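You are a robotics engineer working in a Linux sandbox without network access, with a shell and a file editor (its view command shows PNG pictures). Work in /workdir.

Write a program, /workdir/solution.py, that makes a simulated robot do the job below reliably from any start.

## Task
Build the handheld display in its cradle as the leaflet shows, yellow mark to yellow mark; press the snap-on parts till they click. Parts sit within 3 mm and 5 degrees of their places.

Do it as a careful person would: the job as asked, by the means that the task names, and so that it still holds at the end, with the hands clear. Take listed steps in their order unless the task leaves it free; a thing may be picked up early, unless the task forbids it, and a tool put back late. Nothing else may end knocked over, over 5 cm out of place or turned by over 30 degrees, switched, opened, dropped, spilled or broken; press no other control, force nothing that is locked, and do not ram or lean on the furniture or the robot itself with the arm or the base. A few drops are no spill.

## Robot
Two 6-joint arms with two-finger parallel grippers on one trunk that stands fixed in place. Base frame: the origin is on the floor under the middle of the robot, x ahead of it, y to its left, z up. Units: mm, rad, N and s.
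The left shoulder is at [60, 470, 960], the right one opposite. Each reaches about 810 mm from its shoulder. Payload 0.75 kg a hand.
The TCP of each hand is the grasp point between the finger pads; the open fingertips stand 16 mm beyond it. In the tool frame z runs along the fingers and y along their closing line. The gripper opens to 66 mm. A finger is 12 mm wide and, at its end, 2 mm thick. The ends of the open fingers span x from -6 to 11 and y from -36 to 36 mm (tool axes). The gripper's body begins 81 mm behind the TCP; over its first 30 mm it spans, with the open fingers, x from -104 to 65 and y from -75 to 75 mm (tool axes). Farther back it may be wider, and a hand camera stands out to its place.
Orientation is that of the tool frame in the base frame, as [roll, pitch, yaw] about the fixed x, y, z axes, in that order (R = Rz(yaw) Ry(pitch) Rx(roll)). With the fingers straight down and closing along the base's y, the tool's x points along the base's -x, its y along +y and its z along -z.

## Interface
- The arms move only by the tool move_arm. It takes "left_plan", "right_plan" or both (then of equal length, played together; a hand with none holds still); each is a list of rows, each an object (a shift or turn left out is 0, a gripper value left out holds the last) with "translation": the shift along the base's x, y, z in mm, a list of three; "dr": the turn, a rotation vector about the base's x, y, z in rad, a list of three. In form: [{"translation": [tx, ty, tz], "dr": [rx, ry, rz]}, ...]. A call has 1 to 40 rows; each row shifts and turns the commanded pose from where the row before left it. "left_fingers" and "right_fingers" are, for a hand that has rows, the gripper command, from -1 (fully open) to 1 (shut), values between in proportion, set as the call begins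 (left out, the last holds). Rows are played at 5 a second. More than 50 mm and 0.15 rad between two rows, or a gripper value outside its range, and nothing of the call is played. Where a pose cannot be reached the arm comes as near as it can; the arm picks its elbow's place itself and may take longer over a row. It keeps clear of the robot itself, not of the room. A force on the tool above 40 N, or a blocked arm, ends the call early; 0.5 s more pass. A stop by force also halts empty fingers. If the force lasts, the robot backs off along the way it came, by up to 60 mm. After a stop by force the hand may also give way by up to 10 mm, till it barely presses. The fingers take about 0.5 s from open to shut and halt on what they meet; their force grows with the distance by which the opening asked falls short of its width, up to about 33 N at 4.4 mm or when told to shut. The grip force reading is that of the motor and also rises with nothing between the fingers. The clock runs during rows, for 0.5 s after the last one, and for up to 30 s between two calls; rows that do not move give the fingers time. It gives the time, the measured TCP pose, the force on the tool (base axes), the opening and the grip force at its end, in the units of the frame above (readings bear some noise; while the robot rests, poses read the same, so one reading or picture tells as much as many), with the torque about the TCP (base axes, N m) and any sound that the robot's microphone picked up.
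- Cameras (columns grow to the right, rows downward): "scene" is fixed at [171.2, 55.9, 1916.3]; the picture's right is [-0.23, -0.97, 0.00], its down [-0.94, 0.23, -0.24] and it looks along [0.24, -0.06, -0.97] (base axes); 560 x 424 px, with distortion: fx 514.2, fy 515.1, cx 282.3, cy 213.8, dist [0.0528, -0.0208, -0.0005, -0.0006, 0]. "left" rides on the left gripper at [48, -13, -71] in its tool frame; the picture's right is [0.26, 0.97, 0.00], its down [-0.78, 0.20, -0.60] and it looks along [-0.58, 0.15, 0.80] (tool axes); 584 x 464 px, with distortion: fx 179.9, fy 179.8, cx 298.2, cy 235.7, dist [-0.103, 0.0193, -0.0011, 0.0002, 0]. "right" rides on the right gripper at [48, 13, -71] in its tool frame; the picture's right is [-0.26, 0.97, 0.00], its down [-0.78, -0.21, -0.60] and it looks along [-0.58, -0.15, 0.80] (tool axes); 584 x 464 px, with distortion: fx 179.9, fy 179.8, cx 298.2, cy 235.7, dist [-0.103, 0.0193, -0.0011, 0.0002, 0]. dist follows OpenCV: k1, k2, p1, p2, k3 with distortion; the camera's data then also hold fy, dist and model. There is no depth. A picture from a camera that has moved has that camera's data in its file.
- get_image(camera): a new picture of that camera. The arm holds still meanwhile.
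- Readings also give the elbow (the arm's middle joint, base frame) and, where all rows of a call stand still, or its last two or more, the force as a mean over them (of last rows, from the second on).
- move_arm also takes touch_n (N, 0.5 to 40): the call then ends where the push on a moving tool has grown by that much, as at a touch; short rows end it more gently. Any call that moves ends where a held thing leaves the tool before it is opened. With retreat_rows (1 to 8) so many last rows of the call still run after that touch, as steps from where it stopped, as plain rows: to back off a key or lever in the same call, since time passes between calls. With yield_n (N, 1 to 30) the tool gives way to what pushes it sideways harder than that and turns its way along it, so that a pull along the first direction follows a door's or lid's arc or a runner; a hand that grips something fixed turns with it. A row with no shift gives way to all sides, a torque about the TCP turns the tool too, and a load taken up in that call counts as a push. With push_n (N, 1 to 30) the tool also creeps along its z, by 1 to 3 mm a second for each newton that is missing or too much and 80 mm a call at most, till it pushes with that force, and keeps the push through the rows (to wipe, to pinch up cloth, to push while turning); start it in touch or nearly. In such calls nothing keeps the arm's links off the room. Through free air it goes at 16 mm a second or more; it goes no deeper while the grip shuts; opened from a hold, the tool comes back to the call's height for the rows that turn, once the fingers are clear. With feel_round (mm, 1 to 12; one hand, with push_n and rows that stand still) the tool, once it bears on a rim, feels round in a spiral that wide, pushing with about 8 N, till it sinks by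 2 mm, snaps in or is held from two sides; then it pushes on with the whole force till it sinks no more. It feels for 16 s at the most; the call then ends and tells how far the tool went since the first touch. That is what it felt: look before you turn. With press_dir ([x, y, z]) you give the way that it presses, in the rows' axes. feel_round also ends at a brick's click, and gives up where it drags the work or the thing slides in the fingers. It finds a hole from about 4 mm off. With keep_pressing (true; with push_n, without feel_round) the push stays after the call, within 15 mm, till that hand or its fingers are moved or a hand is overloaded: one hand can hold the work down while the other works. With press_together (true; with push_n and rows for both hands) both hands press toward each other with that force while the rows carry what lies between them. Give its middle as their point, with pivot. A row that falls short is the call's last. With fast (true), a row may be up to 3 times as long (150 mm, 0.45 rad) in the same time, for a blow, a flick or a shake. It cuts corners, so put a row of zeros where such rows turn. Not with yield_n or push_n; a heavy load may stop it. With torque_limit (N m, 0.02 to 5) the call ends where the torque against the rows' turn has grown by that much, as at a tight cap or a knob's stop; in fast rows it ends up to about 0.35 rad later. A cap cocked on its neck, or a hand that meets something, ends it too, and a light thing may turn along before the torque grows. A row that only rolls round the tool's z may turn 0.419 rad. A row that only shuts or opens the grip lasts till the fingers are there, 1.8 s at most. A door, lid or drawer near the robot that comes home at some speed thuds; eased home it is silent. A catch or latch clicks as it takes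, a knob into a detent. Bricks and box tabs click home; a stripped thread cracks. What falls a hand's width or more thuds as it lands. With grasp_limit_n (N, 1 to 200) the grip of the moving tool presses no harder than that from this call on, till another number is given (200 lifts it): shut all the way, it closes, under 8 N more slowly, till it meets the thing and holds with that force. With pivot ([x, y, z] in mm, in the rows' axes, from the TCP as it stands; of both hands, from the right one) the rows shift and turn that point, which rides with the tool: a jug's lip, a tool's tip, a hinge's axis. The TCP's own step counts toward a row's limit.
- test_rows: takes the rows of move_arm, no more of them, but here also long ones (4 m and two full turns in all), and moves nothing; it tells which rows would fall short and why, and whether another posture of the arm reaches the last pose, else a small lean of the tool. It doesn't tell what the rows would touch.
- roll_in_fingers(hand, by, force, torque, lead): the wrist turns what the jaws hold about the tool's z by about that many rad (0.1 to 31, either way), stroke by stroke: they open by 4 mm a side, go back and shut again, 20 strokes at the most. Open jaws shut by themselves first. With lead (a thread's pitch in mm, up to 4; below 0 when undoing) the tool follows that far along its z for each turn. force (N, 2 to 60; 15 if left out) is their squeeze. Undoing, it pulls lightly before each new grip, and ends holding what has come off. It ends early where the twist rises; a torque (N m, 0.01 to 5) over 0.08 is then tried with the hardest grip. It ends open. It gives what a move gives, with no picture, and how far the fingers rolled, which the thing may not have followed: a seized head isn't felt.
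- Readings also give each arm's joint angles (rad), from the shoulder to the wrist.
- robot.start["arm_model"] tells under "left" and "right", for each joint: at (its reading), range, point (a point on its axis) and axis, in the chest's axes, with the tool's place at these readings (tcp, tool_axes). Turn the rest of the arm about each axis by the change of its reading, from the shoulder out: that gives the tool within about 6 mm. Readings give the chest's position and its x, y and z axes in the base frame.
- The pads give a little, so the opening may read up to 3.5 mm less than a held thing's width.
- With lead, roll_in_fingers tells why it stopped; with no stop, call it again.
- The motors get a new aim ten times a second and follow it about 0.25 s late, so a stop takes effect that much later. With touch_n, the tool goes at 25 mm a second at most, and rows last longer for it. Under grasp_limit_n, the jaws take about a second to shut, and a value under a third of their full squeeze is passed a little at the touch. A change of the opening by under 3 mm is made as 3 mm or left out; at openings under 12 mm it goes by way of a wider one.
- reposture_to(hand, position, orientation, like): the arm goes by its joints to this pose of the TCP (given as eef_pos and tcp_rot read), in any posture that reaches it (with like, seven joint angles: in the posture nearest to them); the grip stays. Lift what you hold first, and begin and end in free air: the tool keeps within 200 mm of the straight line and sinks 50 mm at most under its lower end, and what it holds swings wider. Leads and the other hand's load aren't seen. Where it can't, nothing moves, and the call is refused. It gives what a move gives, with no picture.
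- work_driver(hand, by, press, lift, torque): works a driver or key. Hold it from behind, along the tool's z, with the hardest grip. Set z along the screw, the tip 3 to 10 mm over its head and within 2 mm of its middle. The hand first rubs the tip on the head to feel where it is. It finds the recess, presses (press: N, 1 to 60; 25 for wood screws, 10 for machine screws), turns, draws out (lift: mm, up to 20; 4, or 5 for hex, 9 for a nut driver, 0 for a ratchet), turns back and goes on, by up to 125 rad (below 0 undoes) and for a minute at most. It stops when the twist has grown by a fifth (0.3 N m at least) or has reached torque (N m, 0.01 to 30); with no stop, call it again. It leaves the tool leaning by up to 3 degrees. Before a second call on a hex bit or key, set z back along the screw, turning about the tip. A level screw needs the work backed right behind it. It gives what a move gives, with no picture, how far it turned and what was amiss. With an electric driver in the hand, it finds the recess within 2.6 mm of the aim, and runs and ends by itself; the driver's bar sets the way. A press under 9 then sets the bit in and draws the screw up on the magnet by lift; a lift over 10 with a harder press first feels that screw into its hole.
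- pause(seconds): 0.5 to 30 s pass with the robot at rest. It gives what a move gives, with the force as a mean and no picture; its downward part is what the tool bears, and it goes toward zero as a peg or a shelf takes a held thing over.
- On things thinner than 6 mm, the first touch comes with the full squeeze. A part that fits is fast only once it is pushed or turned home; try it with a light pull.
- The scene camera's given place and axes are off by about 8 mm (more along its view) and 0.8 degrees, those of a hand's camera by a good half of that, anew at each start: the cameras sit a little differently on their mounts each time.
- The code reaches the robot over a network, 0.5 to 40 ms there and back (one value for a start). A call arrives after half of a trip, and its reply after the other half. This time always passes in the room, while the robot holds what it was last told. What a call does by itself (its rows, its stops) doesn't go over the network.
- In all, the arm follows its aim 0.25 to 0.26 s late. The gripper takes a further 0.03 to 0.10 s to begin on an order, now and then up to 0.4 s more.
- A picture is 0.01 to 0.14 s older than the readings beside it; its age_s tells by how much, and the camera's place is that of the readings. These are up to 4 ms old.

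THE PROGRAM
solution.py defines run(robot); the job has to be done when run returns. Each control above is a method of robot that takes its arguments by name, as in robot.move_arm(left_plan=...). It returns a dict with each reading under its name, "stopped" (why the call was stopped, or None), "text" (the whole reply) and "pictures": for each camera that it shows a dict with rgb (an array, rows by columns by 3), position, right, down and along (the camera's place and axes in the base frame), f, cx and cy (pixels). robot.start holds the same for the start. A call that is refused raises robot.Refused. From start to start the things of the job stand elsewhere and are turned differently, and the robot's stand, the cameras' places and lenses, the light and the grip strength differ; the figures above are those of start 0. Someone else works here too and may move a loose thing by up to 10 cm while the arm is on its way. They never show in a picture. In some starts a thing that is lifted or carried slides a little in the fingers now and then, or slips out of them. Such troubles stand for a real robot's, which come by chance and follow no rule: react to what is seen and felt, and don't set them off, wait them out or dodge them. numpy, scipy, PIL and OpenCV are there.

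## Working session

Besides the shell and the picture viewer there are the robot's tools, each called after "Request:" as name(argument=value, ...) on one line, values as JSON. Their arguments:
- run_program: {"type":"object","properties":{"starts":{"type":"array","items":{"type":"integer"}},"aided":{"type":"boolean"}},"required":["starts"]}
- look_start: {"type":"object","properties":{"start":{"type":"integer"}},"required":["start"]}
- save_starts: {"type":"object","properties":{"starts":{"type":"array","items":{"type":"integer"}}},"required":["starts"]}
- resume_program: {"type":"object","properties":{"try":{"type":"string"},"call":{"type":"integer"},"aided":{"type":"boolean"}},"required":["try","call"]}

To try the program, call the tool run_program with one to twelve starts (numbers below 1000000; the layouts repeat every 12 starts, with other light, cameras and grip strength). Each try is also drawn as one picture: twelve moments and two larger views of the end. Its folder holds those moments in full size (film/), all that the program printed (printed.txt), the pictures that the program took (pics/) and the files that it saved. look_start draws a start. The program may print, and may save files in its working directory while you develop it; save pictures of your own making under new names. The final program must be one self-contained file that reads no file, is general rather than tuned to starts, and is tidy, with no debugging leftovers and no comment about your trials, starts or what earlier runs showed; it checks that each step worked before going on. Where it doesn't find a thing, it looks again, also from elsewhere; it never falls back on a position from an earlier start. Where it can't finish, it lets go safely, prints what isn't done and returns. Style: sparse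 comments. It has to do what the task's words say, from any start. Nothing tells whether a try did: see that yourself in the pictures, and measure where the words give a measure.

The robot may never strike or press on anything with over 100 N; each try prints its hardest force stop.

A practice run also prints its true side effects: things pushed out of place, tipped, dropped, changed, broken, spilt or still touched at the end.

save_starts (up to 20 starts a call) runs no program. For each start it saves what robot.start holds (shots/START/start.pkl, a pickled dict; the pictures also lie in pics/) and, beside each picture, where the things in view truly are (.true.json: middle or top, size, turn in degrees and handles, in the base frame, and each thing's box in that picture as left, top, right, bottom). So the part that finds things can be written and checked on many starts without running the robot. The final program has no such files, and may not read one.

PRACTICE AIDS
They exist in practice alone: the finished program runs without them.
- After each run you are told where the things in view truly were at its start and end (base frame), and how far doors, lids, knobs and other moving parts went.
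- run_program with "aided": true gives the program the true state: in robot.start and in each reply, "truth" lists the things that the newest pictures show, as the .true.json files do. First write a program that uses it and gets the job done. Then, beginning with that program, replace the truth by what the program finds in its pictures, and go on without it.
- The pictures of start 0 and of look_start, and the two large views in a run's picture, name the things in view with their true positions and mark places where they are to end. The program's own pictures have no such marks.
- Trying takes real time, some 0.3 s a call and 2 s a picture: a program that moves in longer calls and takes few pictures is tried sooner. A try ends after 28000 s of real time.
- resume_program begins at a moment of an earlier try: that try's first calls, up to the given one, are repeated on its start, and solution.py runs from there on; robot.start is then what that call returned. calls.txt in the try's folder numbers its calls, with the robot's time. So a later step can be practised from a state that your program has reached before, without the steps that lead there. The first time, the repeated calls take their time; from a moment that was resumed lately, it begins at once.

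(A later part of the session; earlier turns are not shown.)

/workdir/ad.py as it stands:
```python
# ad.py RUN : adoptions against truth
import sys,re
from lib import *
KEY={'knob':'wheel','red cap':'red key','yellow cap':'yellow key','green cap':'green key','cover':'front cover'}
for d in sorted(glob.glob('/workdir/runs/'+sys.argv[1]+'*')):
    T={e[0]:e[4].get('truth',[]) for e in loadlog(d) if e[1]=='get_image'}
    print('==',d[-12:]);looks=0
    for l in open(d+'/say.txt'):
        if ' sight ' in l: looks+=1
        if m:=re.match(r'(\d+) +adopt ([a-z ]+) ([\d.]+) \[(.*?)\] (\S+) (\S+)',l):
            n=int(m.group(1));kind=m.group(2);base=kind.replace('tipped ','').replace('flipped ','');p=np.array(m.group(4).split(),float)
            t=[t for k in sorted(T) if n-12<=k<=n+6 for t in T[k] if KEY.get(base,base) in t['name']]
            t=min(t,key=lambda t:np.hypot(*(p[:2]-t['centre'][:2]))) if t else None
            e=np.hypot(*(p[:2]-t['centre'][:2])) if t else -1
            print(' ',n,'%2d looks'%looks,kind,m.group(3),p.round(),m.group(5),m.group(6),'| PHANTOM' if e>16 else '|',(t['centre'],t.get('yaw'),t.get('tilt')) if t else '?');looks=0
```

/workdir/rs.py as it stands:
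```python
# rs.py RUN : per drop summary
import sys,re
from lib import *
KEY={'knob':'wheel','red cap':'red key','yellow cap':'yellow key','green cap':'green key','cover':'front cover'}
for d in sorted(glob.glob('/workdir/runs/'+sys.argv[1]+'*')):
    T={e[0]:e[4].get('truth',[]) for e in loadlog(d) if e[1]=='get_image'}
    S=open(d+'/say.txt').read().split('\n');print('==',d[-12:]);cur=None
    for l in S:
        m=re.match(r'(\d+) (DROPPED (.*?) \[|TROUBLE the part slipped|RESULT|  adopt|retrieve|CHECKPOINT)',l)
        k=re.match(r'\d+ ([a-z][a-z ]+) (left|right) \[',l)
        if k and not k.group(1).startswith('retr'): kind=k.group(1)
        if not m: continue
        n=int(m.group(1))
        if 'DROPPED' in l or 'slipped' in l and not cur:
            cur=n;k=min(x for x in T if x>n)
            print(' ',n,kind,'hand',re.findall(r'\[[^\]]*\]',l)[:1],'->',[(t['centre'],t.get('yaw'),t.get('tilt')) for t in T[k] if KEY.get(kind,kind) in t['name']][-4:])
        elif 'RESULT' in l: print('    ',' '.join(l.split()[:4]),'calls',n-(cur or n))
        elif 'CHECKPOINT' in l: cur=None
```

```bash
cd /workdir && python3 -B rs.py 044 | cut -c1-170; python3 -B ad.py 044 | grep -E "==|PHANT|[0-9][0-9] looks" | cut -c1-150
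```

```text
== 044_start176
  178 battery hand ['[ 343.5 -306.1  845.5]'] -> [([342.0, -296.0, 745.0], -64.0, 0)]
     244 RESULT ok 2 calls 66
  817 cover hand ['[ 483.4 -235.   820.2]'] -> [([489.0, -227.0, 751.0], -111.0, 0)]
     893 RESULT ok 13 calls 76
  1089 knob hand ['[ 666.  -391.2  847.8]'] -> []
     1358 RESULT ok 17 calls 269
== 044_start177
  502 light guide hand ['[466.8 428.8 842. ]'] -> [([464.0, 423.0, 758.0], -80.0, 0)]
     583 RESULT ok 9 calls 81
  815 cover hand ['[383.3 -13.  843.4]'] -> [([381.0, -7.0, 751.0], -89.0, 0)]
     887 RESULT ok 13 calls 72
  907 red cap hand ['[395.5 -10.7 846.5]'] -> [([395.0, -3.0, 746.0], -73.0, 0)]
     1167 RESULT FAIL 14 calls 260
== 044_start178
  75 shell hand ['[ 380.9 -109.5  844.5]'] -> [([384.0, -101.0, 752.0], -73.0, 0)]
     125 RESULT ok 0 calls 50
  869 red cap hand ['[ 667.  -238.3  844.1]'] -> [([648.0, -226.0, 752.0], 99.0, 95)]
     1039 RESULT ok 14 calls 170
  1127 green cap hand ['[ 520.4 -133.6  844.7]'] -> []
     1318 RESULT ok 16 calls 191
== 044_start179
  408 spacer hand ['[401.7 -25.7 843.6]'] -> [([409.0, -16.0, 746.0], -59.0, 0), ([516.0, 50.0, 760.0], -75.0, 0), ([486.0, 50.0, 760.0], -22.0, 0)]
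     512 RESULT ok 5 calls 104
  579 board hand ['[471.  308.8 845.1]'] -> [([497.0, 302.0, 768.0], -89.0, 21)]
     748 RESULT FAIL 7 calls 169
== 044_start180
  361 spacer hand ['[ 629.2 -354.6  845.5]'] -> [([485.0, -71.0, 760.0], -63.0, 0), ([485.0, 50.0, 760.0], -58.0, 0), ([556.0, -323.0, 746.0], -103.0, 90), ([514.0, 49.0,
     461 RESULT ok 6 calls 100
  481 board hand ['[403.3 245.6 844.4]'] -> [([394.0, 245.0, 773.0], -94.0, 1)]
     528 RESULT ok 7 calls 47
  551 frame hand ['[343.4 185.9 844. ]'] -> [([324.0, 158.0, 757.0], -131.0, 22)]
     622 RESULT ok 8 calls 71
== 044_start181
  355 spacer hand ['[381.4  -6.5 838.2]'] -> [([514.0, 50.0, 760.0], -86.0, 0), ([369.0, 16.0, 746.0], 123.0, 180), ([485.0, -71.0, 760.0], -53.0, 0), ([485.0, 50.0, 760.
     413 RESULT ok 6 calls 58
  475 frame hand ['[501.6  41.6 822.3]'] -> [([500.0, 10.0, 776.0], -90.0, 0)]
     510 RESULT ok 8 calls 35
  734 bezel hand ['[454.5   6.1 835.9]'] -> [([435.0, -14.0, 755.0], -118.0, 28)]
     950 RESULT ok 12 calls 216
== 044_start182
  235 spacer hand ['[398.    5.  839.5]'] -> [([611.0, -257.0, 752.0], -88.0, 0), ([613.0, -309.0, 752.0], -88.0, 0), ([615.0, -361.0, 752.0], -88.0, 0), ([402.0, 13.0, 7
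     291 RESULT ok 3 calls 56
  457 board hand ['[485.4  -4.6 833. ]'] -> [([486.0, -15.0, 788.0], -90.0, 0)]
     522 RESULT ok 7 calls 65
  542 frame hand ['[429.2 237.1 832.9]'] -> [([440.0, 206.0, 763.0], -70.0, 0)]
     615 RESULT ok 8 calls 73
== 044_start183
  411 board hand ['[380.3  -9.9 837.1]'] -> [([380.0, -17.0, 754.0], -90.0, 0)]
     459 RESULT ok 7 calls 48
  1002 green cap hand ['[ 559.9 -180.1  845.2]'] -> []
     1122 RESULT ok 16 calls 120
  1145 knob hand ['[381.5  -9.9 838.5]'] -> []
     1620 RESULT FAIL 17 calls 475
== 044_start184
  120 speaker hand ['[ 506.2 -360.5  843.4]'] -> [([515.0, -355.0, 745.0], -91.0, 0)]
     193 RESULT ok 1 calls 73
  571 light guide hand ['[377.4  -8.2 835.2]'] -> [([382.0, -18.0, 741.0], -92.0, 0)]
     752 RESULT ok 9 calls 181
  850 screen hand ['[493.6  24.8 830.2]'] -> [([498.0, 10.0, 781.0], -94.0, 4)]
     909 RESULT ok 11 calls 59
== 044_start185
  513 light guide hand ['[494.8  17.4 811.2]'] -> [([499.0, 9.0, 779.0], -92.0, 9)]
     583 RESULT ok 9 calls 70
  819 cover hand ['[399.  -32.3 844.8]'] -> [([403.0, -27.0, 751.0], -90.0, 0)]
     893 RESULT ok 13 calls 74
  915 red cap hand ['[466.8 -50.8 847. ]'] -> [([473.0, -46.0, 792.0], -63.0, 0)]
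     1197 RESULT FAIL 14 calls 282
== 044_start186
  312 spacer hand ['[489.2 -75.6 840.8]'] -> [([486.0, 50.0, 760.0], -62.0, 0), ([515.0, 51.0, 760.0], -75.0, 0), ([521.0, -42.0, 762.0], -26.0, 78), ([623.0, -384.0, 752
     460 RESULT ok 5 calls 148
  766 screen hand ['[505.3  18.9 810.5]'] -> [([501.0, 9.0, 779.0], -89.0, 0)]
     810 RESULT ok 11 calls 44
  1146 knob hand ['[ 661.7 -349.2  849.3]'] -> []
     2172 RESULT ok 17 calls 1026
== 044_start187
  388 spacer hand ['[ 528.3 -198.4  844.6]'] -> [([486.0, -69.0, 760.0], -88.0, 0), ([484.0, 51.0, 760.0], -49.0, 0), ([515.0, 51.0, 760.0], -62.0, 0), ([531.0, -168.0, 7
     817 RESULT ok 6 calls 429
  838 board hand ['[371.5 -15.1 836. ]'] -> [([383.0, -15.0, 754.0], -94.0, 0)]
     886 RESULT ok 7 calls 48
  1351 yellow cap hand ['[ 553.9 -167.2  845. ]'] -> [([559.0, -160.0, 746.0], 121.0, 95)]
     1479 RESULT ok 15 calls 128
== 044_start176
  1280 38 looks knob 0.17 [ 671. -385.  746.] 0 0 | ?
== 044_start177
== 044_start178
== 044_start179
== 044_start180
== 044_start181
  886 19 looks bezel 0.18 [438. -12. 752.] 68 16 | ([436.0, -17.0, 755.0], -111.0, 16)
== 044_start182
== 044_start183
== 044_start184
== 044_start185
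== 044_start186
  1251 21 looks knob 0.32 [509.  73. 749.] 0 0 | ?
  1379 24 looks knob 0.27 [508.  72. 749.] 0 0 | ?
  1526 28 looks tipped knob 0.23 [ 654. -342.  746.] 171 0 | ?
  1672 26 looks knob 0.2 [466. 208. 744.] 0 0 | ?
  1814 26 looks knob 0.2 [510.  72. 749.] 0 0 | ?
  1955 25 looks tipped knob 0.22 [512.  -4. 781.] 2 0 | ?
  2085 19 looks knob 0.39 [ 666. -344.  746.] 0 0 | ?
== 044_start187
  505 23 looks tipped spacer 0.21 [704. 173. 740.] 66 0 | PHANTOM ([515.0, 51.0, 760.0], -62.0, 0)
  607 19 looks tipped spacer 0.47 [433. 143. 746.] 166 0 | PHANTOM ([484.0, 51.0, 760.0], -49.0, 0)
  722 14 looks tipped spacer 0.8 [ 522. -174.  740.] 111 0 | ([531.0, -168.0, 746.0], 22.0, 90)
```

```bash
cd /workdir && ls && wc -l src/*.py && cat mk.sh && cat show.py | head -60
```

```text
ad.py
armfit.py
calib8.py
cmp.py
devjob.py
devlog.py
devtools.py
ds.py
e1.py
e2.py
e3.py
e4.py
e5.py
e6.py
edit.py
ev.py
ev2.py
exp1.py
exp10.py
exp11.py
exp12.py
exp13.py
exp14.py
exp15.py
exp16.py
exp17.py
exp18.py
exp19.py
exp2.py
exp20.py
exp21.py
exp3.py
exp4.py
exp5.py
exp6.py
exp7.py
exp8.py
exp9.py
fin.py
fing1.py
fing2.py
fing3.py
fits.pkl
fv.py
kin.py
lib.py
m_cover.py
m_rest.py
m_shell.py
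mdl.py
mk.sh
nm.py
ov.py
ov2.py
pics
plot3.py
plot5.py
pv.py
pz.py
r1.py
r2.py
r3.py
r4.py
r5.py
replay.py
rs.py
runs
shots
show.py
solution.py
src
start0
t1.py
t10.py
t11.py
t12.py
t13.py
t14.py
t15.py
t16.py
t17.py
t18.py
t19.py
t2.py
t20.py
t21.py
t22.py
t23.py
t24.py
t25.py
t26.py
t27.py
t28.py
t29.py
t3.py
t30.py
t31.py
t32.py
t33.py
t34.py
t35.py
t36.py
t37.py
t38.py
t39.py
t4.py
t40.py
t41.py
t42.py
t43.py
t44.py
t45.py
t45.sh
t46.py
t47.py
t48.py
t49.py
t5.py
t50.py
t51.py
t52.py
t53.py
t54.py
t55.py
t56.py
t57.py
t58.py
t59.py
t6.py
t60.py
t61.py
t62.py
t63.py
t64.py
t65.py
t66.py
t67.py
t68.py
t69.py
t7.py
t70.py
t71.py
t8.py
t9.py
tmp
vf.py
    95 src/a_head.py
    97 src/b_solids.py
   159 src/c_parts.py
   332 src/d_vision.py
    37 src/e_belief.py
   297 src/f_arm.py
   131 src/g_scene.py
   844 src/h_job.py
  1992 total
#!/bin/bash
# mk.sh LAST [checkpoint] [extra.py]
cd /workdir
{ for f in src/*.py; do cat $f; echo; echo; done; cat devjob.py; echo "LAST=$1; RESUME='${2:+/workdir/runs/$2}'"; [ -n "$3" ] && cat $3; } > solution.py
python3 -B -c "import solution"
# show.py run [from to] [filter-out regex]: say.txt merged with truth of selected things
import sys,re
from lib import *
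d=glob.glob('/workdir/runs/'+sys.argv[1]+'*')[0]
lo,hi=(int(sys.argv[2]),int(sys.argv[3])) if len(sys.argv)>3 else (0,99999)
skip=sys.argv[4] if len(sys.argv)>4 else 'see (cradle|shell)'
names=sys.argv[5].split(',') if len(sys.argv)>5 else []
T={e[0]:e[4].get('truth',[]) for e in loadlog(d)} if names else {}
last=None
for l in open(d+'/say.txt'):
    m=re.match(r'\d+',l)
    if not m: print(l.rstrip());continue
    n=int(m.group())
    if lo<=n<=hi and not re.search(skip,l):
        t=' | '.join('%s %s y%d t%d'%(t['name'].split()[-1][:5],' '.join('%d'%c for c in t['centre']),t.get('yaw',0),t.get('tilt',0)) for t in T.get(n,[]) if any(k in t['name'] for k in names))
        print(re.sub(r'\[ ','[',re.sub(' +',' ',l.rstrip())),('  >> '+t) if t!=last and t else '');last=t
```

```bash
cd /workdir && cat src/h_job.py
```

```text
# ---------------------------------------------------------------- the job

# base, seat: the part it is put on, and where.  grip: how far behind the part's middle and how high the fingers end.
# mouth, leave, short: heights over the seat where it may first touch, where it is let go, and what it may lack of that.
# spread: the opening on letting go.  tilt: how much lower one end and one side go in.
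# press: for a snap-on part, the opening of the fingers that press it and the height of the face they press on.
# room: how much wider than the part the fingers come down.
Step = namedtuple("Step", "kind base seat width grip squeeze mouth leave short spread tilt press room",
                  defaults=(None, None, 14))
STEPS = [
    Step("shell", "cradle", (0, 0, 10), 57.7, (0, 5), 25, 10.5, 0, 2.5, 66),
    Step("speaker", "shell", (30.2, 0, 3.9), 27.7, (1, 5), 20, 3, 0, 1.8, 35, (3.5, 3.5)),
    Step("battery", "shell", (-20, 0, 3.7), 33.5, (2, 3), 20, 3, 1, 1.3, 39, press=(0, 9.8)),
    *(Step("spacer", "shell", (*post, 3.8), 12, (1, 7.5), 20, 20.2, 7, 8, 20) for post in POSTS),
    Step("board", "shell", (0, 0, 16.8), 46, (0, -2), 20, 7.2, 2.5, 1.8, 56),
    Step("frame", "board", (-20, 0, 1.6), 46, (22, 4.5), 16, 4.8, 1.4, 2, 58, press=(0, 5.8)),
    Step("light guide", "frame", (0, 0, 5.8), 40, (1, -2.5), 7, 6.2, 0, 3, 58, (3.5, 3.5)),
    Step("diffuser", "frame", (0, 0, 8.8), 40, (5, -4.8), 5, 3.2, 0, 2, 58, (9.5, 3.2)),
    Step("screen", "frame", (0, 0, 9.8), 40, (5, -4), 6, 2.2, 0, 1.5, 58, (8.5, 3)),
    Step("bezel", "frame", (0, 0, 8), 50.4, (1, -1.5), 12, 4, 1, 2, 60, press=(41, 5)),
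    Step("cover", "shell", (0, 0, 13.5), 58, (0, 8), 25, 12, 0.5, 3, 66, press=(44, 22)),
    *(Step(kind, "board", (27, y, 20), 12.8, (1, 5), 20, 4.6, 0.7, 2, 19, press=(0, 12))
      for kind, y in (("red cap", 16), ("yellow cap", 0), ("green cap", -16))),
    Step("knob", "board", (54, 0, 20), 21.5, (1, 7), 20, 8.8, 0.7, 4, 28, press=(0, 16))]

TIP = np.array([-2.3, 0, 16.5])
BODY = [(x, y, z) for y in range(-75, 76, 15) for x, z in ((-106, -79), (-106, -111), (69, -79), (69, -54))]
CARRY = 836
MARKS = ("cradle", "shell", "board", "frame", "cover")
SURE = 0.55
Sighting = namedtuple("Sighting", "mark T kind")
# In its pocket a pale sheet shows no edges; it is there if it leaves less than this share of the colours unexplained.
FAINT = {"light guide": 1.12, "diffuser": 0.88}
# places of a hand: x, y on its own side, z, heading inwards and lean in degrees
PARK = (380, 520, 930, 90, 0)
SURVEY = [(480, 110, 885, 90, 8), (480, 240, 885, 90, 0), (590, 250, 885, 45, 25), (600, 400, 885, 45, 20),
          (480, 360, 885, 90, 0), (480, 480, 885, 90, 0)]
NEARER = [(300, 330, 900, 90, 0), (330, 60, 900, 90, 0)]
ROUND_CRADLE = [(490, 40, 850, 90, 20), (470, 60, 840, 135, 20), (450, 30, 840, 60, 30), (430, 40, 850, 20, 25),
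                (500, 0, 835, 90, 28)]


def station(arm, place):
    x, y, z, heading, lean = place
    return pose((x, arm.sign * y, z), leaning(-arm.sign * heading * DEG, lean * DEG))


def raised(T, height):
    return shifted(T, (0, 0, height))


def bearing(arm, point):
    return np.arctan2(*(point[:2] - arm.points[1, :2])[::-1])


def grip_pose(step, heading, lean, skew=0):
    """The hand's pose in the frame of the part that it grips."""
    back, height = step.grip
    over = flat(0, 0, height - abs(skew) * step.width / 2, heading)
    return over @ pose((-back, 0, 0), rotation((skew, 0, 0)) @ leaning(0, lean)) @ pose(-TIP)


def apart(T, others):
    return all(norm(gap(T, U)[:2]) > 9 for U in others)


def wide(step):
    return min(step.width + step.room, 66)


def spread(thing, sideways, upward, tilt, turn):
    return np.array([sideways, sideways, upward, tilt, tilt, turn if thing.period else 1e-4])


class Job(Scene):
    def __init__(self, robot):
        super().__init__(robot)
        self.built, self.spare_place, self.chance = {}, None, np.random.default_rng(0)

    # ---- finding things

    def calibrate(self, arm):
        """Learns the arm's errors from the cradle as seen from several sides."""
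        seen = 0
        for place in ROUND_CRADLE * 2:
            arm.move(station(arm, place))
            view = arm.look()
            if not seen:
                self.fit_fingers(arm, view)
                view.T = arm.camera()
                mark, T, _ = max(self.candidates(arm, view, "cradle"), key=lambda one: one[0], default=(0, 0, 0))
                say("cradle mark", mark)
                if mark < 0.08:
                    continue
                if "cradle" not in self.built:
                    self.built["cradle"] = self.add("cradle", T)
                    self.loosen(self.built["cradle"], np.array([30, 30, 0, 0, 0, 0.1]))
                cradle, level = self.built["cradle"], [0, 1, 5]
                H = self.belief.rows((cradle.slot, np.eye(6)), (arm.slot, arm.sensitivity(cradle.T, False)))
                self.belief.update(H[level], untwist(inv(cradle.T) @ T)[level], np.diag([5, 5, 0.05]) ** 2)
            seen += self.measure(arm, view, cradle)
            if seen < 3:
                self.belief.loosen(arm.slot, np.r_[0.15 * arm.DOUBT[:20], np.zeros(12)])
            if seen == len(ROUND_CRADLE):
                break
        if seen < 3:
            raise Trouble("the cradle is not to be seen")

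    def survey(self, arm):
        found = []
        for place in SURVEY:
            arm.move(station(arm, place))
            view = arm.look()
            self.fit_fingers(arm, view)
            self.measure(arm, view, self.built["cradle"])
            view.T = arm.camera()
            for kind in sorted({step.kind for step in STEPS}):
                found += [(*one, kind) for one in self.candidates(arm, view, kind)]
        return found

    @staticmethod
    def clearance(point, things):
        return min((norm(np.maximum(np.abs(apply(inv(t.T), point)[:2]) - t.shape.high[:2], 0)) for t in things),
                   default=np.inf)

    def vacant(self, kind, T, things):
        """Whether a part of this kind could lie at `T` without sharing its place with one of `things`."""
        return abs(T[1, 3]) < 620 and self.clearance(T[:3, 3], things) > 0.7 * min(SHAPES[kind].high[:2])

    def assign(self, found):
        """Takes the surest sightings first; no two things share a place."""
        wanted, blueness = [step.kind for step in STEPS], {}
        for mark, T, view, kind in sorted(found, key=lambda one: -one[0]):
            if mark > 0.24 and kind in wanted and self.vacant(kind, T, self.things):
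                wanted.remove(kind)
                thing = self.add(kind, T)
                self.loosen(thing, spread(thing, 3, 0, 0, 0.02))
                say(kind, T[:3, 3], round(yaw_of(T) / DEG), round(mark, 2))
                if kind == "shell":
                    self.spare_place = T
                if kind in ("diffuser", "light guide"):
                    seen, _, on, _ = colours(view, thing.shape, T, view.fingers)
                    blueness[thing] = np.median(tint(seen[on]) @ (-1, 0, 1))
        if len(blueness) == 2:
            for thing, kind in zip(sorted(blueness, key=blueness.get), ("diffuser", "light guide")):
                thing.become(kind)

    def place_holders(self):
        for kind, places in HOLDERS.items():
            pairs = [(complex(*places[t.kind]), complex(*t.T[:2, 3])) for t in self.things if t.kind in places]
            if len(pairs) > 1:
                model, seen = np.transpose(pairs)
                yaw = np.angle(np.vdot(model - model.mean(), seen - seen.mean()))
                middle = seen.mean() - model.mean() * np.exp(1j * yaw)
                self.add(kind, flat(middle.real, middle.imag, BENCH_Z, yaw))

    def surface(self, points, without=None):
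        """The height of whatever is known to lie under each point."""
        eye = np.r_[np.mean(points, 0)[:2], 20000]
        rays = (points - eye) / norm(points - eye)[:, None]
        return eye[2] + cast(self.bodies(without), eye, rays)[0] * rays[:, 2]

    def lookout(self, point, back, heights=(105,)):
        """An arm and a pose from which its camera sees `point` from above, or from `back` mm behind."""
        for height, arm, lean in product(heights, sorted(self.arms, key=lambda arm: -arm.sign * point[1]), (30, 15, 0)):
            heading = bearing(arm, point) - arm.sign * 25 * DEG
            T = flat(*point[:2], point[2] + height, heading) @ pose((-back, 0, 0), leaning(0, lean * DEG))
            if arm.at_ease(T, 40) and self.headroom(T, 66, None) > 12:
                return [(arm, T)]
        return []

    def at_rest(self, thing, shape, T):
        """How a body comes to lie at the place and heading of `T`. Small ones are taken to lie level."""
        T = flat(*T[:2, 3], 0, yaw_of(T))
        if shape.high[0] < 20:
            rim = [(*point, 0) for point in rect(*1.2 * shape.high[:2])]
            return raised(T, np.sort(self.surface(apply(T, rim), thing))[1])
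        pts = np.stack(np.meshgrid(*np.linspace(0.3 - shape.high[:2], shape.high[:2] - 0.3, 21).T, 0), -1).reshape(-1, 3)
        rays = (pts + (0, 0, 20000)) / norm(pts + (0, 0, 20000))[:, None]
        underside = cast([(shape, np.eye(4))], np.array([0, 0, -20000]), rays)[0] * rays[:, 2] - 20000
        plane = np.c_[np.ones(len(pts)), pts[:, :2]]
        z, a, b = linprog([1, 0, 0], -plane, underside - self.surface(apply(T, pts), thing), bounds=(None, None)).x
        return T @ pose((0, 0, z), rotation(np.clip((b, -a, 0), -0.5, 0.5)))

    def strays(self, arm, view, painted, step, thing, kind):
        """Sightings of a thing that may lie on anything: marks and poses."""
        shape, period, scenery, tried = SHAPES[kind], WAITING[kind][2], [*self.bodies(thing), SHADOW], []
        large, work = shape.high[0] > 20, self.built[[name for name in MARKS if name in self.built][-1]].shape.solids[0]
        for foot, colour in ((2, PAINT), (20, PAINT), (42, PAINT), (0, BENCH), (9, FOAM), (8.5, WHITE),
                             (self.seat(step)[2, 3] - BENCH_Z, work.colour)):
            for seen in sightings(painted if colour is PAINT else view, shape, BENCH_Z + foot, floor(colour), period, 3 - large):
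                top = apply(seen, (0, 0, shape.face))
                sight = top - view.T[:3, 3]
                for T in (seen, seen @ flat(0, 0, 0, np.pi))[:1 + (period > np.pi)]:
                    for _ in range(2):
                        T = self.at_rest(thing, shape, T)
                        now = apply(T, (0, 0, shape.face))
                        T = shifted(T, top + sight * (now[2] - top[2]) / sight[2] - now)
                    if all(norm(gap(T, U) * LEVER ** 0.5) > 2 for U in tried):
                        tried.append(T)
                        askew = 0.1 if large else 0.03
                        for mark, U in self.assess(arm, view, kind, T, (2.5, askew, askew), [], scenery):
                            yield mark, U if large else flat(*U[:2, 3], T[2, 3], yaw_of(U))

    def recognise(self, arm, view, step, thing):
        """Sightings of the thing, on whatever and whichever way up it lies; the surest come first."""
        def unexplained_share(kind, T):
            there, gone = mismatch(view, apply(T, SHAPES[kind].corners), [[(SHAPES[kind], T), *scene], scene])
            return there / gone

        for holder in self.things:
            if holder.kind in HOLDERS and self.clearance(view.T[:3, 3], [holder]) < 60:
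                self.measure(arm, view, holder, self.slack(holder), 0.33)
        self.align(arm, view)
        scene, seat, found = [*self.bodies(thing), *view.fingers], self.seat(step), []
        painted, limit = unexplained(view, SHAPES[step.kind], scene), FAINT.get(step.kind, 1.4)
        fits = [(mark, T, step.kind) for mark, T, _ in self.candidates(arm, view, step.kind)]
        for kind in (step.kind, "tipped " + step.kind, "flipped " + step.kind)[:3 - (step.kind in BORED)]:
            if kind in SHAPES:
                fits += [(mark, T, kind) for mark, T in self.strays(arm, view, painted, step, thing, kind)]
        fits = [fit for fit in fits if self.surface(fit[1][None, :3, 3], thing)[0] < fit[1][2, 3] + 6 or fit[2] in FLIPPED]
        if view.shows(view.project(seat[:3, 3]), 120) and unexplained_share(step.kind, seat) < limit:
            seated = self.assess(arm, view, step.kind, raised(seat, step.leave), (3, 0.02, 0.02), [], self.bodies(thing))
            fits += [(mark, T, step.kind) for mark, T in seated]
            found += [Sighting(0.28, seat, step.kind)] * (step.kind in FAINT)
        twins = [t for t in self.things if t is not thing and t.kind == step.kind]
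        sheets = [t.T for t in self.things if t is not thing and not t.parent and {t.kind, step.kind} <= set(FAINT)]
        for mark, T, kind in fits:
            if mark > 0.12 and self.vacant(kind, T, twins) and apart(T, sheets) and (left := unexplained_share(kind, T)) < limit:
                mark = np.sqrt(mark * max(standing_out(view, painted, SHAPES[kind], T, scene), 0.1))
                mark *= min(1.65 - 0.87 * left, 1) * (0.85 if kind in FLIPPED else 1)
                found.append(Sighting(mark * 0.75 ** sum(not apart(T, [U]) for U in thing.doubted), T, kind))
        say("  sight", [(round(float(m), 2), T[:3, 3].round().tolist(), k) for m, T, k, *_ in sorted(found, key=lambda f: -f[0])[:3]])
        return sorted(found, key=lambda one: -one.mark)

    def closer_looks(self, step, thing, spots):
        """Looks from each spot, and then closely at whatever might be the thing. Yields the surest sighting so far."""
        def sight(arm, goal):
            self.approach(arm, goal)
            return self.recognise(arm, arm.look(), step, thing)

        checked, best = [], Sighting(0, None, None)
        for spot in spots:
            for hint in sight(*spot)[:6]:
                if hint.mark > max(0.18, best.mark - 0.1) and best.mark < SURE and apart(hint.T, checked):
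                    checked.append(hint.T)
                    close = [one for near in self.lookout(hint.T[:3, 3], 20, (50, 70, 105)) for one in sight(*near)]
                    best = max([best, *close], key=lambda one: one.mark)
            yield best

    def find(self, step, thing):
        """Looks for a thing that is not where it was: first near by, then all over the bench."""
        last = np.r_[thing.pose()[:2, 3], BENCH_Z]
        if thing.holder:
            back = (thing.holder.origin - thing.holder.hand()[:3, 3])[:2]
            last[:2] += back * 50 / max(norm(back), 100)
        self.reset(thing, flat(*last[:2], 0), np.zeros(6))
        arms = sorted(self.arms, key=lambda arm: -arm.sign * last[1])
        far = [(arm, station(arm, place)) for arm in arms for place in SURVEY + NEARER]
        spots = [*self.lookout(last, 45), *self.lookout(last, -45), *(spot for spot in far if spot[0].at_ease(spot[1], 0))]
        for count, best in enumerate(self.closer_looks(step, thing, spots)):
            likely = best.mark and not thing.doubted and norm(best.T[:2, 3] - last[:2]) < 150
< truncated lines 263-569 >
..., goal(0)[:3, :3]))
            self.check_hold(arm, step)
            self.inspect(arm, thing)
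            for height in (30, 11):
                self.travel(arm, goal(step.mouth + height))
                self.check_hold(arm, step)
                self.inspect(arm, thing, 0.6, loose=False)
            say("  hover", untwist(inv(self.seat(step) @ flat(0, 0, 0, turn)) @ thing.pose()) * [1, 1, 1, 1e3, 1e3, 1e3])
            T, corner, _ = self.entry(arm, step)
            beyond = 1.5 if step.tilt else 0
            aside = 0.7 * np.array([np.cos(2.4 * attempt), np.sin(2.4 * attempt), 0]) * (attempt > 1)
            point = apply(thing.T @ flat(0, 0, 0, -turn), corner)
            left = self.lower(arm, point, apply(T, corner) + aside - (0, 0, beyond), step.mouth - step.leave + beyond,
                              0.9 if step.tilt else 0.6)
            if step.tilt and left - beyond < step.short + 1:
                left = self.slide(arm, step, thing.T @ flat(0, 0, 0, -turn))
            self.jostle()
            say("  down", untwist(inv(self.seat(step) @ flat(0, 0, 0, turn)) @ thing.pose()) * [1, 1, 1, 1e3, 1e3, 1e3])
            if left < step.short or self.ear.clicked:
                self.check_hold(arm, step)
                arm.set_opening(step.spread, rows=5)
                if self.ear.clicked or arm.opening > step.spread - 4:
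                    return
                # The fingers are caught within a rim, and would lift that part out.
                arm.set_opening(0, rows=10, grasp_limit_n=step.squeeze)
                step = step._replace(leave=step.leave + 1.5)
            self.rise(arm, arm.hand()[2, 3] + 30)
        raise Trouble("the %s does not go in" % step.kind)

    def settle(self, step, thing, loose):
        """From now on the thing is taken to lie in its seat."""
        self.jostle()
        self.reset(thing, self.seat(step), spread(thing, 0.8, 1.2, 0.004, 0.02) * (1 if loose else 0.4), self.built[step.base])

    def overlook(self, arm, step, thing):
        """Looks straight down on a part in its seat, with the fingers out of the way. Returns how far off it lies."""
        self.rise(arm)
        arm.set_opening(66)
        over = shifted(arm.hand(), (thing.T[:3, 3] - arm.camera()[:3, 3]) * [1, 1, 0])
        if arm.solve(over) is not None:
            arm.move(over)
        seen = self.inspect(arm, thing, 0.33)
        off = untwist(inv(self.seat(step)) @ thing.T)
        say("  left", seen, off * [1, 1, 1, 1e3, 1e3, 1e3])
        return np.abs(off[:2]).max() + abs(off[5]) * thing.shape.high[0] * bool(thing.period) if seen else np.inf

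    def touch(self, arm, spot, opening, heading, lean):
        """Rests the fingertips on the origin of the frame `spot`."""
        hand = spot @ flat(0, 0, 0, heading) @ pose((0, 0, 0), leaning(0, lean)) @ pose(-TIP)
        for _ in range(3):
            self.rise(arm, hand[2, 3] + 28)
            if abs(arm.opening - opening) > 3:
                arm.set_opening(opening, rows=6, grasp_limit_n=20)
            self.travel(arm, raised(hand, 16))
            if self.lower(arm, TIP, apply(hand, TIP) - (0, 0, 6), 9, 0.9) < np.inf:
                say("  touch", apply(inv(spot) @ arm.hand(), TIP))
                return
        raise Trouble("the fingers cannot be lined up")

    def lies_flat(self, arm, step, thing, heading, lean):
        """Feels the part's height at two opposite corners, and wipes one that is left on the rim into the pocket."""
        _, corner, way = self.entry(arm, step)
        for side in SIDES:
            spot = self.seat(step) @ pose(0.55 * side * corner + (0, 0, thing.shape.face))
            for _ in range(3):
                self.touch(arm, spot, 0, heading, lean)
                arm.bear(3)
                height = apply(inv(spot) @ arm.hand(), TIP)[2]
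                say("  height", side, height, arm.force)
                if height < 1.1:
                    break
                arm.bear(3, np.tile(-side * 1.5 * way, (8, 1)))
                say("  rubbed", apply(inv(spot) @ arm.hand(), TIP), arm.force)
            else:
                return False
        return True

    def bring(self, step, thing, plan):
        arm, lean, skew, taking, putting = plan
        say(step.kind, arm.side, np.array([lean, skew, taking, putting]) / DEG)
        if thing.period <= np.pi:
            turn = taking - putting * bool(thing.period)
            thing.T, taking = thing.T @ flat(0, 0, 0, turn), taking - turn
        self.take(arm, step, thing, taking, lean, skew)
        self.put(arm, step, thing, putting - taking)

    def finish(self, step, thing, plan):
        """Sees to it that a part which lies in its seat is home, and checks that."""
        arm, lean, _, _, heading = plan
        self.settle(step, thing, not self.ear.clicked)
        if step.tilt:
            sits = self.lies_flat(arm, step, thing, heading, lean)
            self.settle(step, thing, not sits)
        for _ in range(2):
            if step.press and not self.ear.clicked:
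                self.overlook(arm, step, thing)
                self.touch(arm, thing.T @ pose((0, 0, step.press[1])), step.press[0], heading, lean)
                arm.press(TIP)
                self.settle(step, thing, not self.ear.clicked)
        off = self.overlook(arm, step, thing)
        if off == np.inf and not self.ear.clicked:
            raise Lost("the %s is not in its place" % step.kind)
        if not (sits if step.tilt else self.ear.clicked if step.press else off < 2.2):
            raise Trouble("the %s does not sit right" % step.kind)

    # ---- parts that have strayed

    def vantage(self, thing, side):
        """An arm and a pose from which its camera has a clear view of one end of a tipped part."""
        middle, ways = apply(thing.T, (0, 0, thing.shape.face / 2)), []
        for far, arm, turn, lean in product((1, 1.3), self.arms, (-20, 25, 70), (10, 25, 38)):
            eye = apply(thing.T, far * np.array([side * 120, 0, 130]))
            goal = pose(eye, leaning(bearing(arm, eye) - arm.sign * turn * DEG, lean * DEG)) @ pose(-arm.mount[:3, 3])
            x, y, z = apply(inv(goal @ arm.mount), middle) / norm(middle - eye)
            fingers = [(shape, goal @ pose((0, 33 * way, 0))) for way, shape in zip(SIDES, FINGERS)]
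            rays = apply(thing.T, 2 * thing.shape.corners) - eye
            if (z > 0.6 and y < 0.45 and (cast(fingers, eye, rays / norm(rays)[:, None])[2] < 0).all()
                    and arm.sign * eye[1] > -150 and arm.at_ease(goal, 20) and self.headroom(goal, 66, thing) > 12):
                ways.append((far - z + (arm.sign * eye[1] < -60), arm, goal))
        return min(ways, key=lambda way: way[0])[1:] if ways else None

    def look_at_ends(self, thing):
        """Tells the foot of a tipped part, which has a bore, from its top. Returns whether either could be looked at."""
        views, shades = {side: self.vantage(thing, side) for side in SIDES}, {side: 0.82 for side in SIDES}
        for side, view in views.items():
            if view:
                self.approach(*view)
                end = pose((side * thing.shape.high[0], 0, thing.shape.face / 2), rotation((0, np.pi / 2, 0)))
                shades[side] = self.shade(view[0], thing, end)
        if shades[1] < shades[-1]:
            self.reset(thing, thing.T @ flat(0, 0, 0, np.pi), spread(thing, 1, 1, 0.01, 0.05))
        return any(views.values())

    @staticmethod
    def grips(step, thing):
        """Ways to grip a stray: the heading in degrees, the step that holds it so, and how high the gripped sides are."""
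        size, top = thing.shape.high, thing.shape.face
        height = step.grip[1] if thing.kind == step.kind else top - 4 if top > 20 and thing.kind in FLIPPED else top / 2 - 3.5
        for heading, room in product(range(0, 360, 90 if thing.period else 15), (14, 6)):
            length, width = size[:2] if heading % 180 == 0 or not thing.period else size[1::-1]
            for back in (3, 0.45 * length, -0.45 * length)[:3 if length > 20 else 1] if width < 30 else ():
                held = step._replace(width=2 * width, grip=(back, height), room=room)
                yield from ((heading + off, held, top) for off in (0, -20, 20)[:3 if thing.kind in TIPPED and room > 6 else 1])
            if thing.kind == "board" and heading % 180 == 0:
                yield heading, step._replace(width=40, grip=(-27 * np.cos(heading * DEG), 3.5), room=room), 12

    def retrieve(self, step, thing):
        """Takes a part by any grip and lays it down in the open, rolled towards upright if the grip allows."""
        if thing.kind in (*FLIPPED, "tipped spacer", "tipped speaker"):
            rolling = (0, 180) if thing.period else range(0, 360, 15)
        else:
            rolling = (180,) if thing.kind in TIPPED and self.look_at_ends(thing) else ()
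        ways = []
        for (heading, held, top), lean in product(self.grips(step, thing), (12, 24, 32, 38)):
            hand = thing.T @ grip_pose(held, heading * DEG, lean * DEG)
            for arm in self.arms:
                if way := self.ease(arm, hand, wide(held), thing):
                    purchase = top - held.grip[1] + min(self.headroom(hand, wide(held), thing), 0)
                    useful = heading in rolling and lean > 20
                    cost = (way[0] + abs(lean - (38 if useful else 31)) / 6 + abs(held.grip[0]) / 20 + 4 * (not useful)
                            + 4 * np.clip(3.5 - purchase, 0, 8) + 1.5 * (held.room < 14) + 2 * bool(thing.period and heading % 90))
                    ways.append((cost + self.chance.uniform(0, thing.tries), arm, held, heading * DEG, lean * DEG, useful))
        if not ways:
            raise Trouble("no grip on the %s is within reach" % thing.kind)
        arm, held, heading, lean, useful = min(ways, key=lambda way: way[0])[1:]
        say("retrieve", thing.kind, arm.side, held.width, held.grip, held.room, heading / DEG, lean / DEG, useful)
        if not thing.period:
            thing.T, heading = thing.T @ flat(0, 0, 0, heading), 0
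        self.take(arm, held, thing, heading, lean)
        most = 124 if thing.kind in FLIPPED else 88
        self.put_down(arm, held._replace(room=14), thing, np.r_[most:55:-4, 0] * DEG if useful else (0,))

    def shift_cover(self):
        """A spacer can fall in through the waiting cover's window."""
        for cover in self.things:
            if cover.kind == "cover" and not cover.strayed:
                cover.strayed = True
                try:
                    self.retrieve(next(step for step in STEPS if step.kind == "cover"), cover)
                except Trouble:
                    self.recover(cover)
                    self.reset(cover, flat(*cover.pose()[:2, 3], BENCH_Z, yaw_of(cover.pose())), spread(cover, 3, 0, 0, 0.03))

    def recover(self, thing):
        """Lays down what is still held and draws the hands back."""
        arm = thing.holder
        if arm and self.holds(arm, thing.held_as) and not self.ear.clicked:
            self.put_down(arm, thing.held_as, thing)
        for arm in self.arms:
            if arm.opening > 2 and arm.reply[arm.side + "_grip_force"] > 2:
                arm.set_opening(arm.opening + 10, rows=5)
            self.rise(arm)

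    def attempt(self, step, thing, lost):
        """One go at fitting a part. Returns False if the part could only be laid ready."""
        if step.press and self.ear.clicked:
            self.settle(step, thing, False)
            return True
        if lost:
            self.find(step, thing)
        plan = self.plan(step, thing) if thing.kind == step.kind and not thing.stuck else None
        if plan:
            arm, lean, skew, heading, _ = plan
            off = untwist(inv(self.seat(step)) @ thing.T)
            askew = abs(wrap(off[5], thing.period)) * thing.shape.high[0] if thing.period else 0
            sunk = min(step.grip[1], 0) - 1 if self.home(thing) is None else -1
            if lost and norm(off[:2]) + askew < (7 if step.tilt else 2) and abs(off[2]) < (8 if step.tilt else 4):
                self.make_way(arm)
                self.travel(arm, raised(self.seat(step) @ grip_pose(step, plan[4], lean), 60))
            elif not lost or self.headroom(thing.T @ grip_pose(step, heading, lean, skew), wide(step), thing) > sunk:
                self.bring(step, thing, plan)
            else:
                plan = None
        self.finish(step, thing, plan) if plan else self.retrieve(step, thing)
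        return bool(plan)

    def install(self, step):
        thing = next((t for t in self.things if t.kind == step.kind and not t.parent), None)
        lost, self.ear.clicked = thing is None, False
        if lost:
            thing = self.add(step.kind, flat(*self.seat(step)[:2, 3], 0))
            thing.doubted.append(thing.T)
        for _ in range(12):
            try:
                if self.attempt(step, thing, lost):
                    self.built[step.kind] = thing
                    return
                lost = True
            except Trouble as trouble:
                say("TROUBLE", trouble)
                thing.stuck = thing.strayed and not (isinstance(trouble, Lost) or thing.parent or thing.holder or thing.stuck)
                lost, thing.tries = isinstance(trouble, Lost) or lost and not thing.parent, thing.tries + 1
                if thing.tries > 7:
                    break
                try:
                    self.recover(thing)
                    if lost and thing.tries > 2 and step.kind == "spacer":
                        self.shift_cover()
                except Trouble:
                    lost = True
        raise Trouble("the %s could not be fitted" % step.kind)

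    def prepare(self):
        found = []
        for arm in self.arms:
            arm.take_control(arm.solve(station(arm, PARK)))
        for arm in self.arms:
            self.fit_fingers(arm, arm.look())
            self.calibrate(arm)
            found += self.survey(arm)
            arm.move(station(arm, PARK))
        self.assign(found)
        self.place_holders()

    def withdraw(self):
        """Lays down what is still held and takes both hands clear of the work."""
        for arm in self.arms:
            if arm.command is not None:
                with suppress(Trouble, arm.robot.Refused):
                    for thing in self.things:
                        if thing.holder is arm:
                            self.recover(thing)
                with suppress(Trouble, arm.robot.Refused):
                    self.park(arm)


def run(robot):
    job, remaining = Job(robot), list(STEPS)
    try:
        job.prepare()
        while remaining:
            job.install(remaining[0])
            remaining.pop(0)
    except (Trouble, robot.Refused) as trouble:
        print("Stopped: %s. Not fitted: %s." % (trouble, ", ".join(step.kind for step in remaining)))
    job.withdraw()
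```

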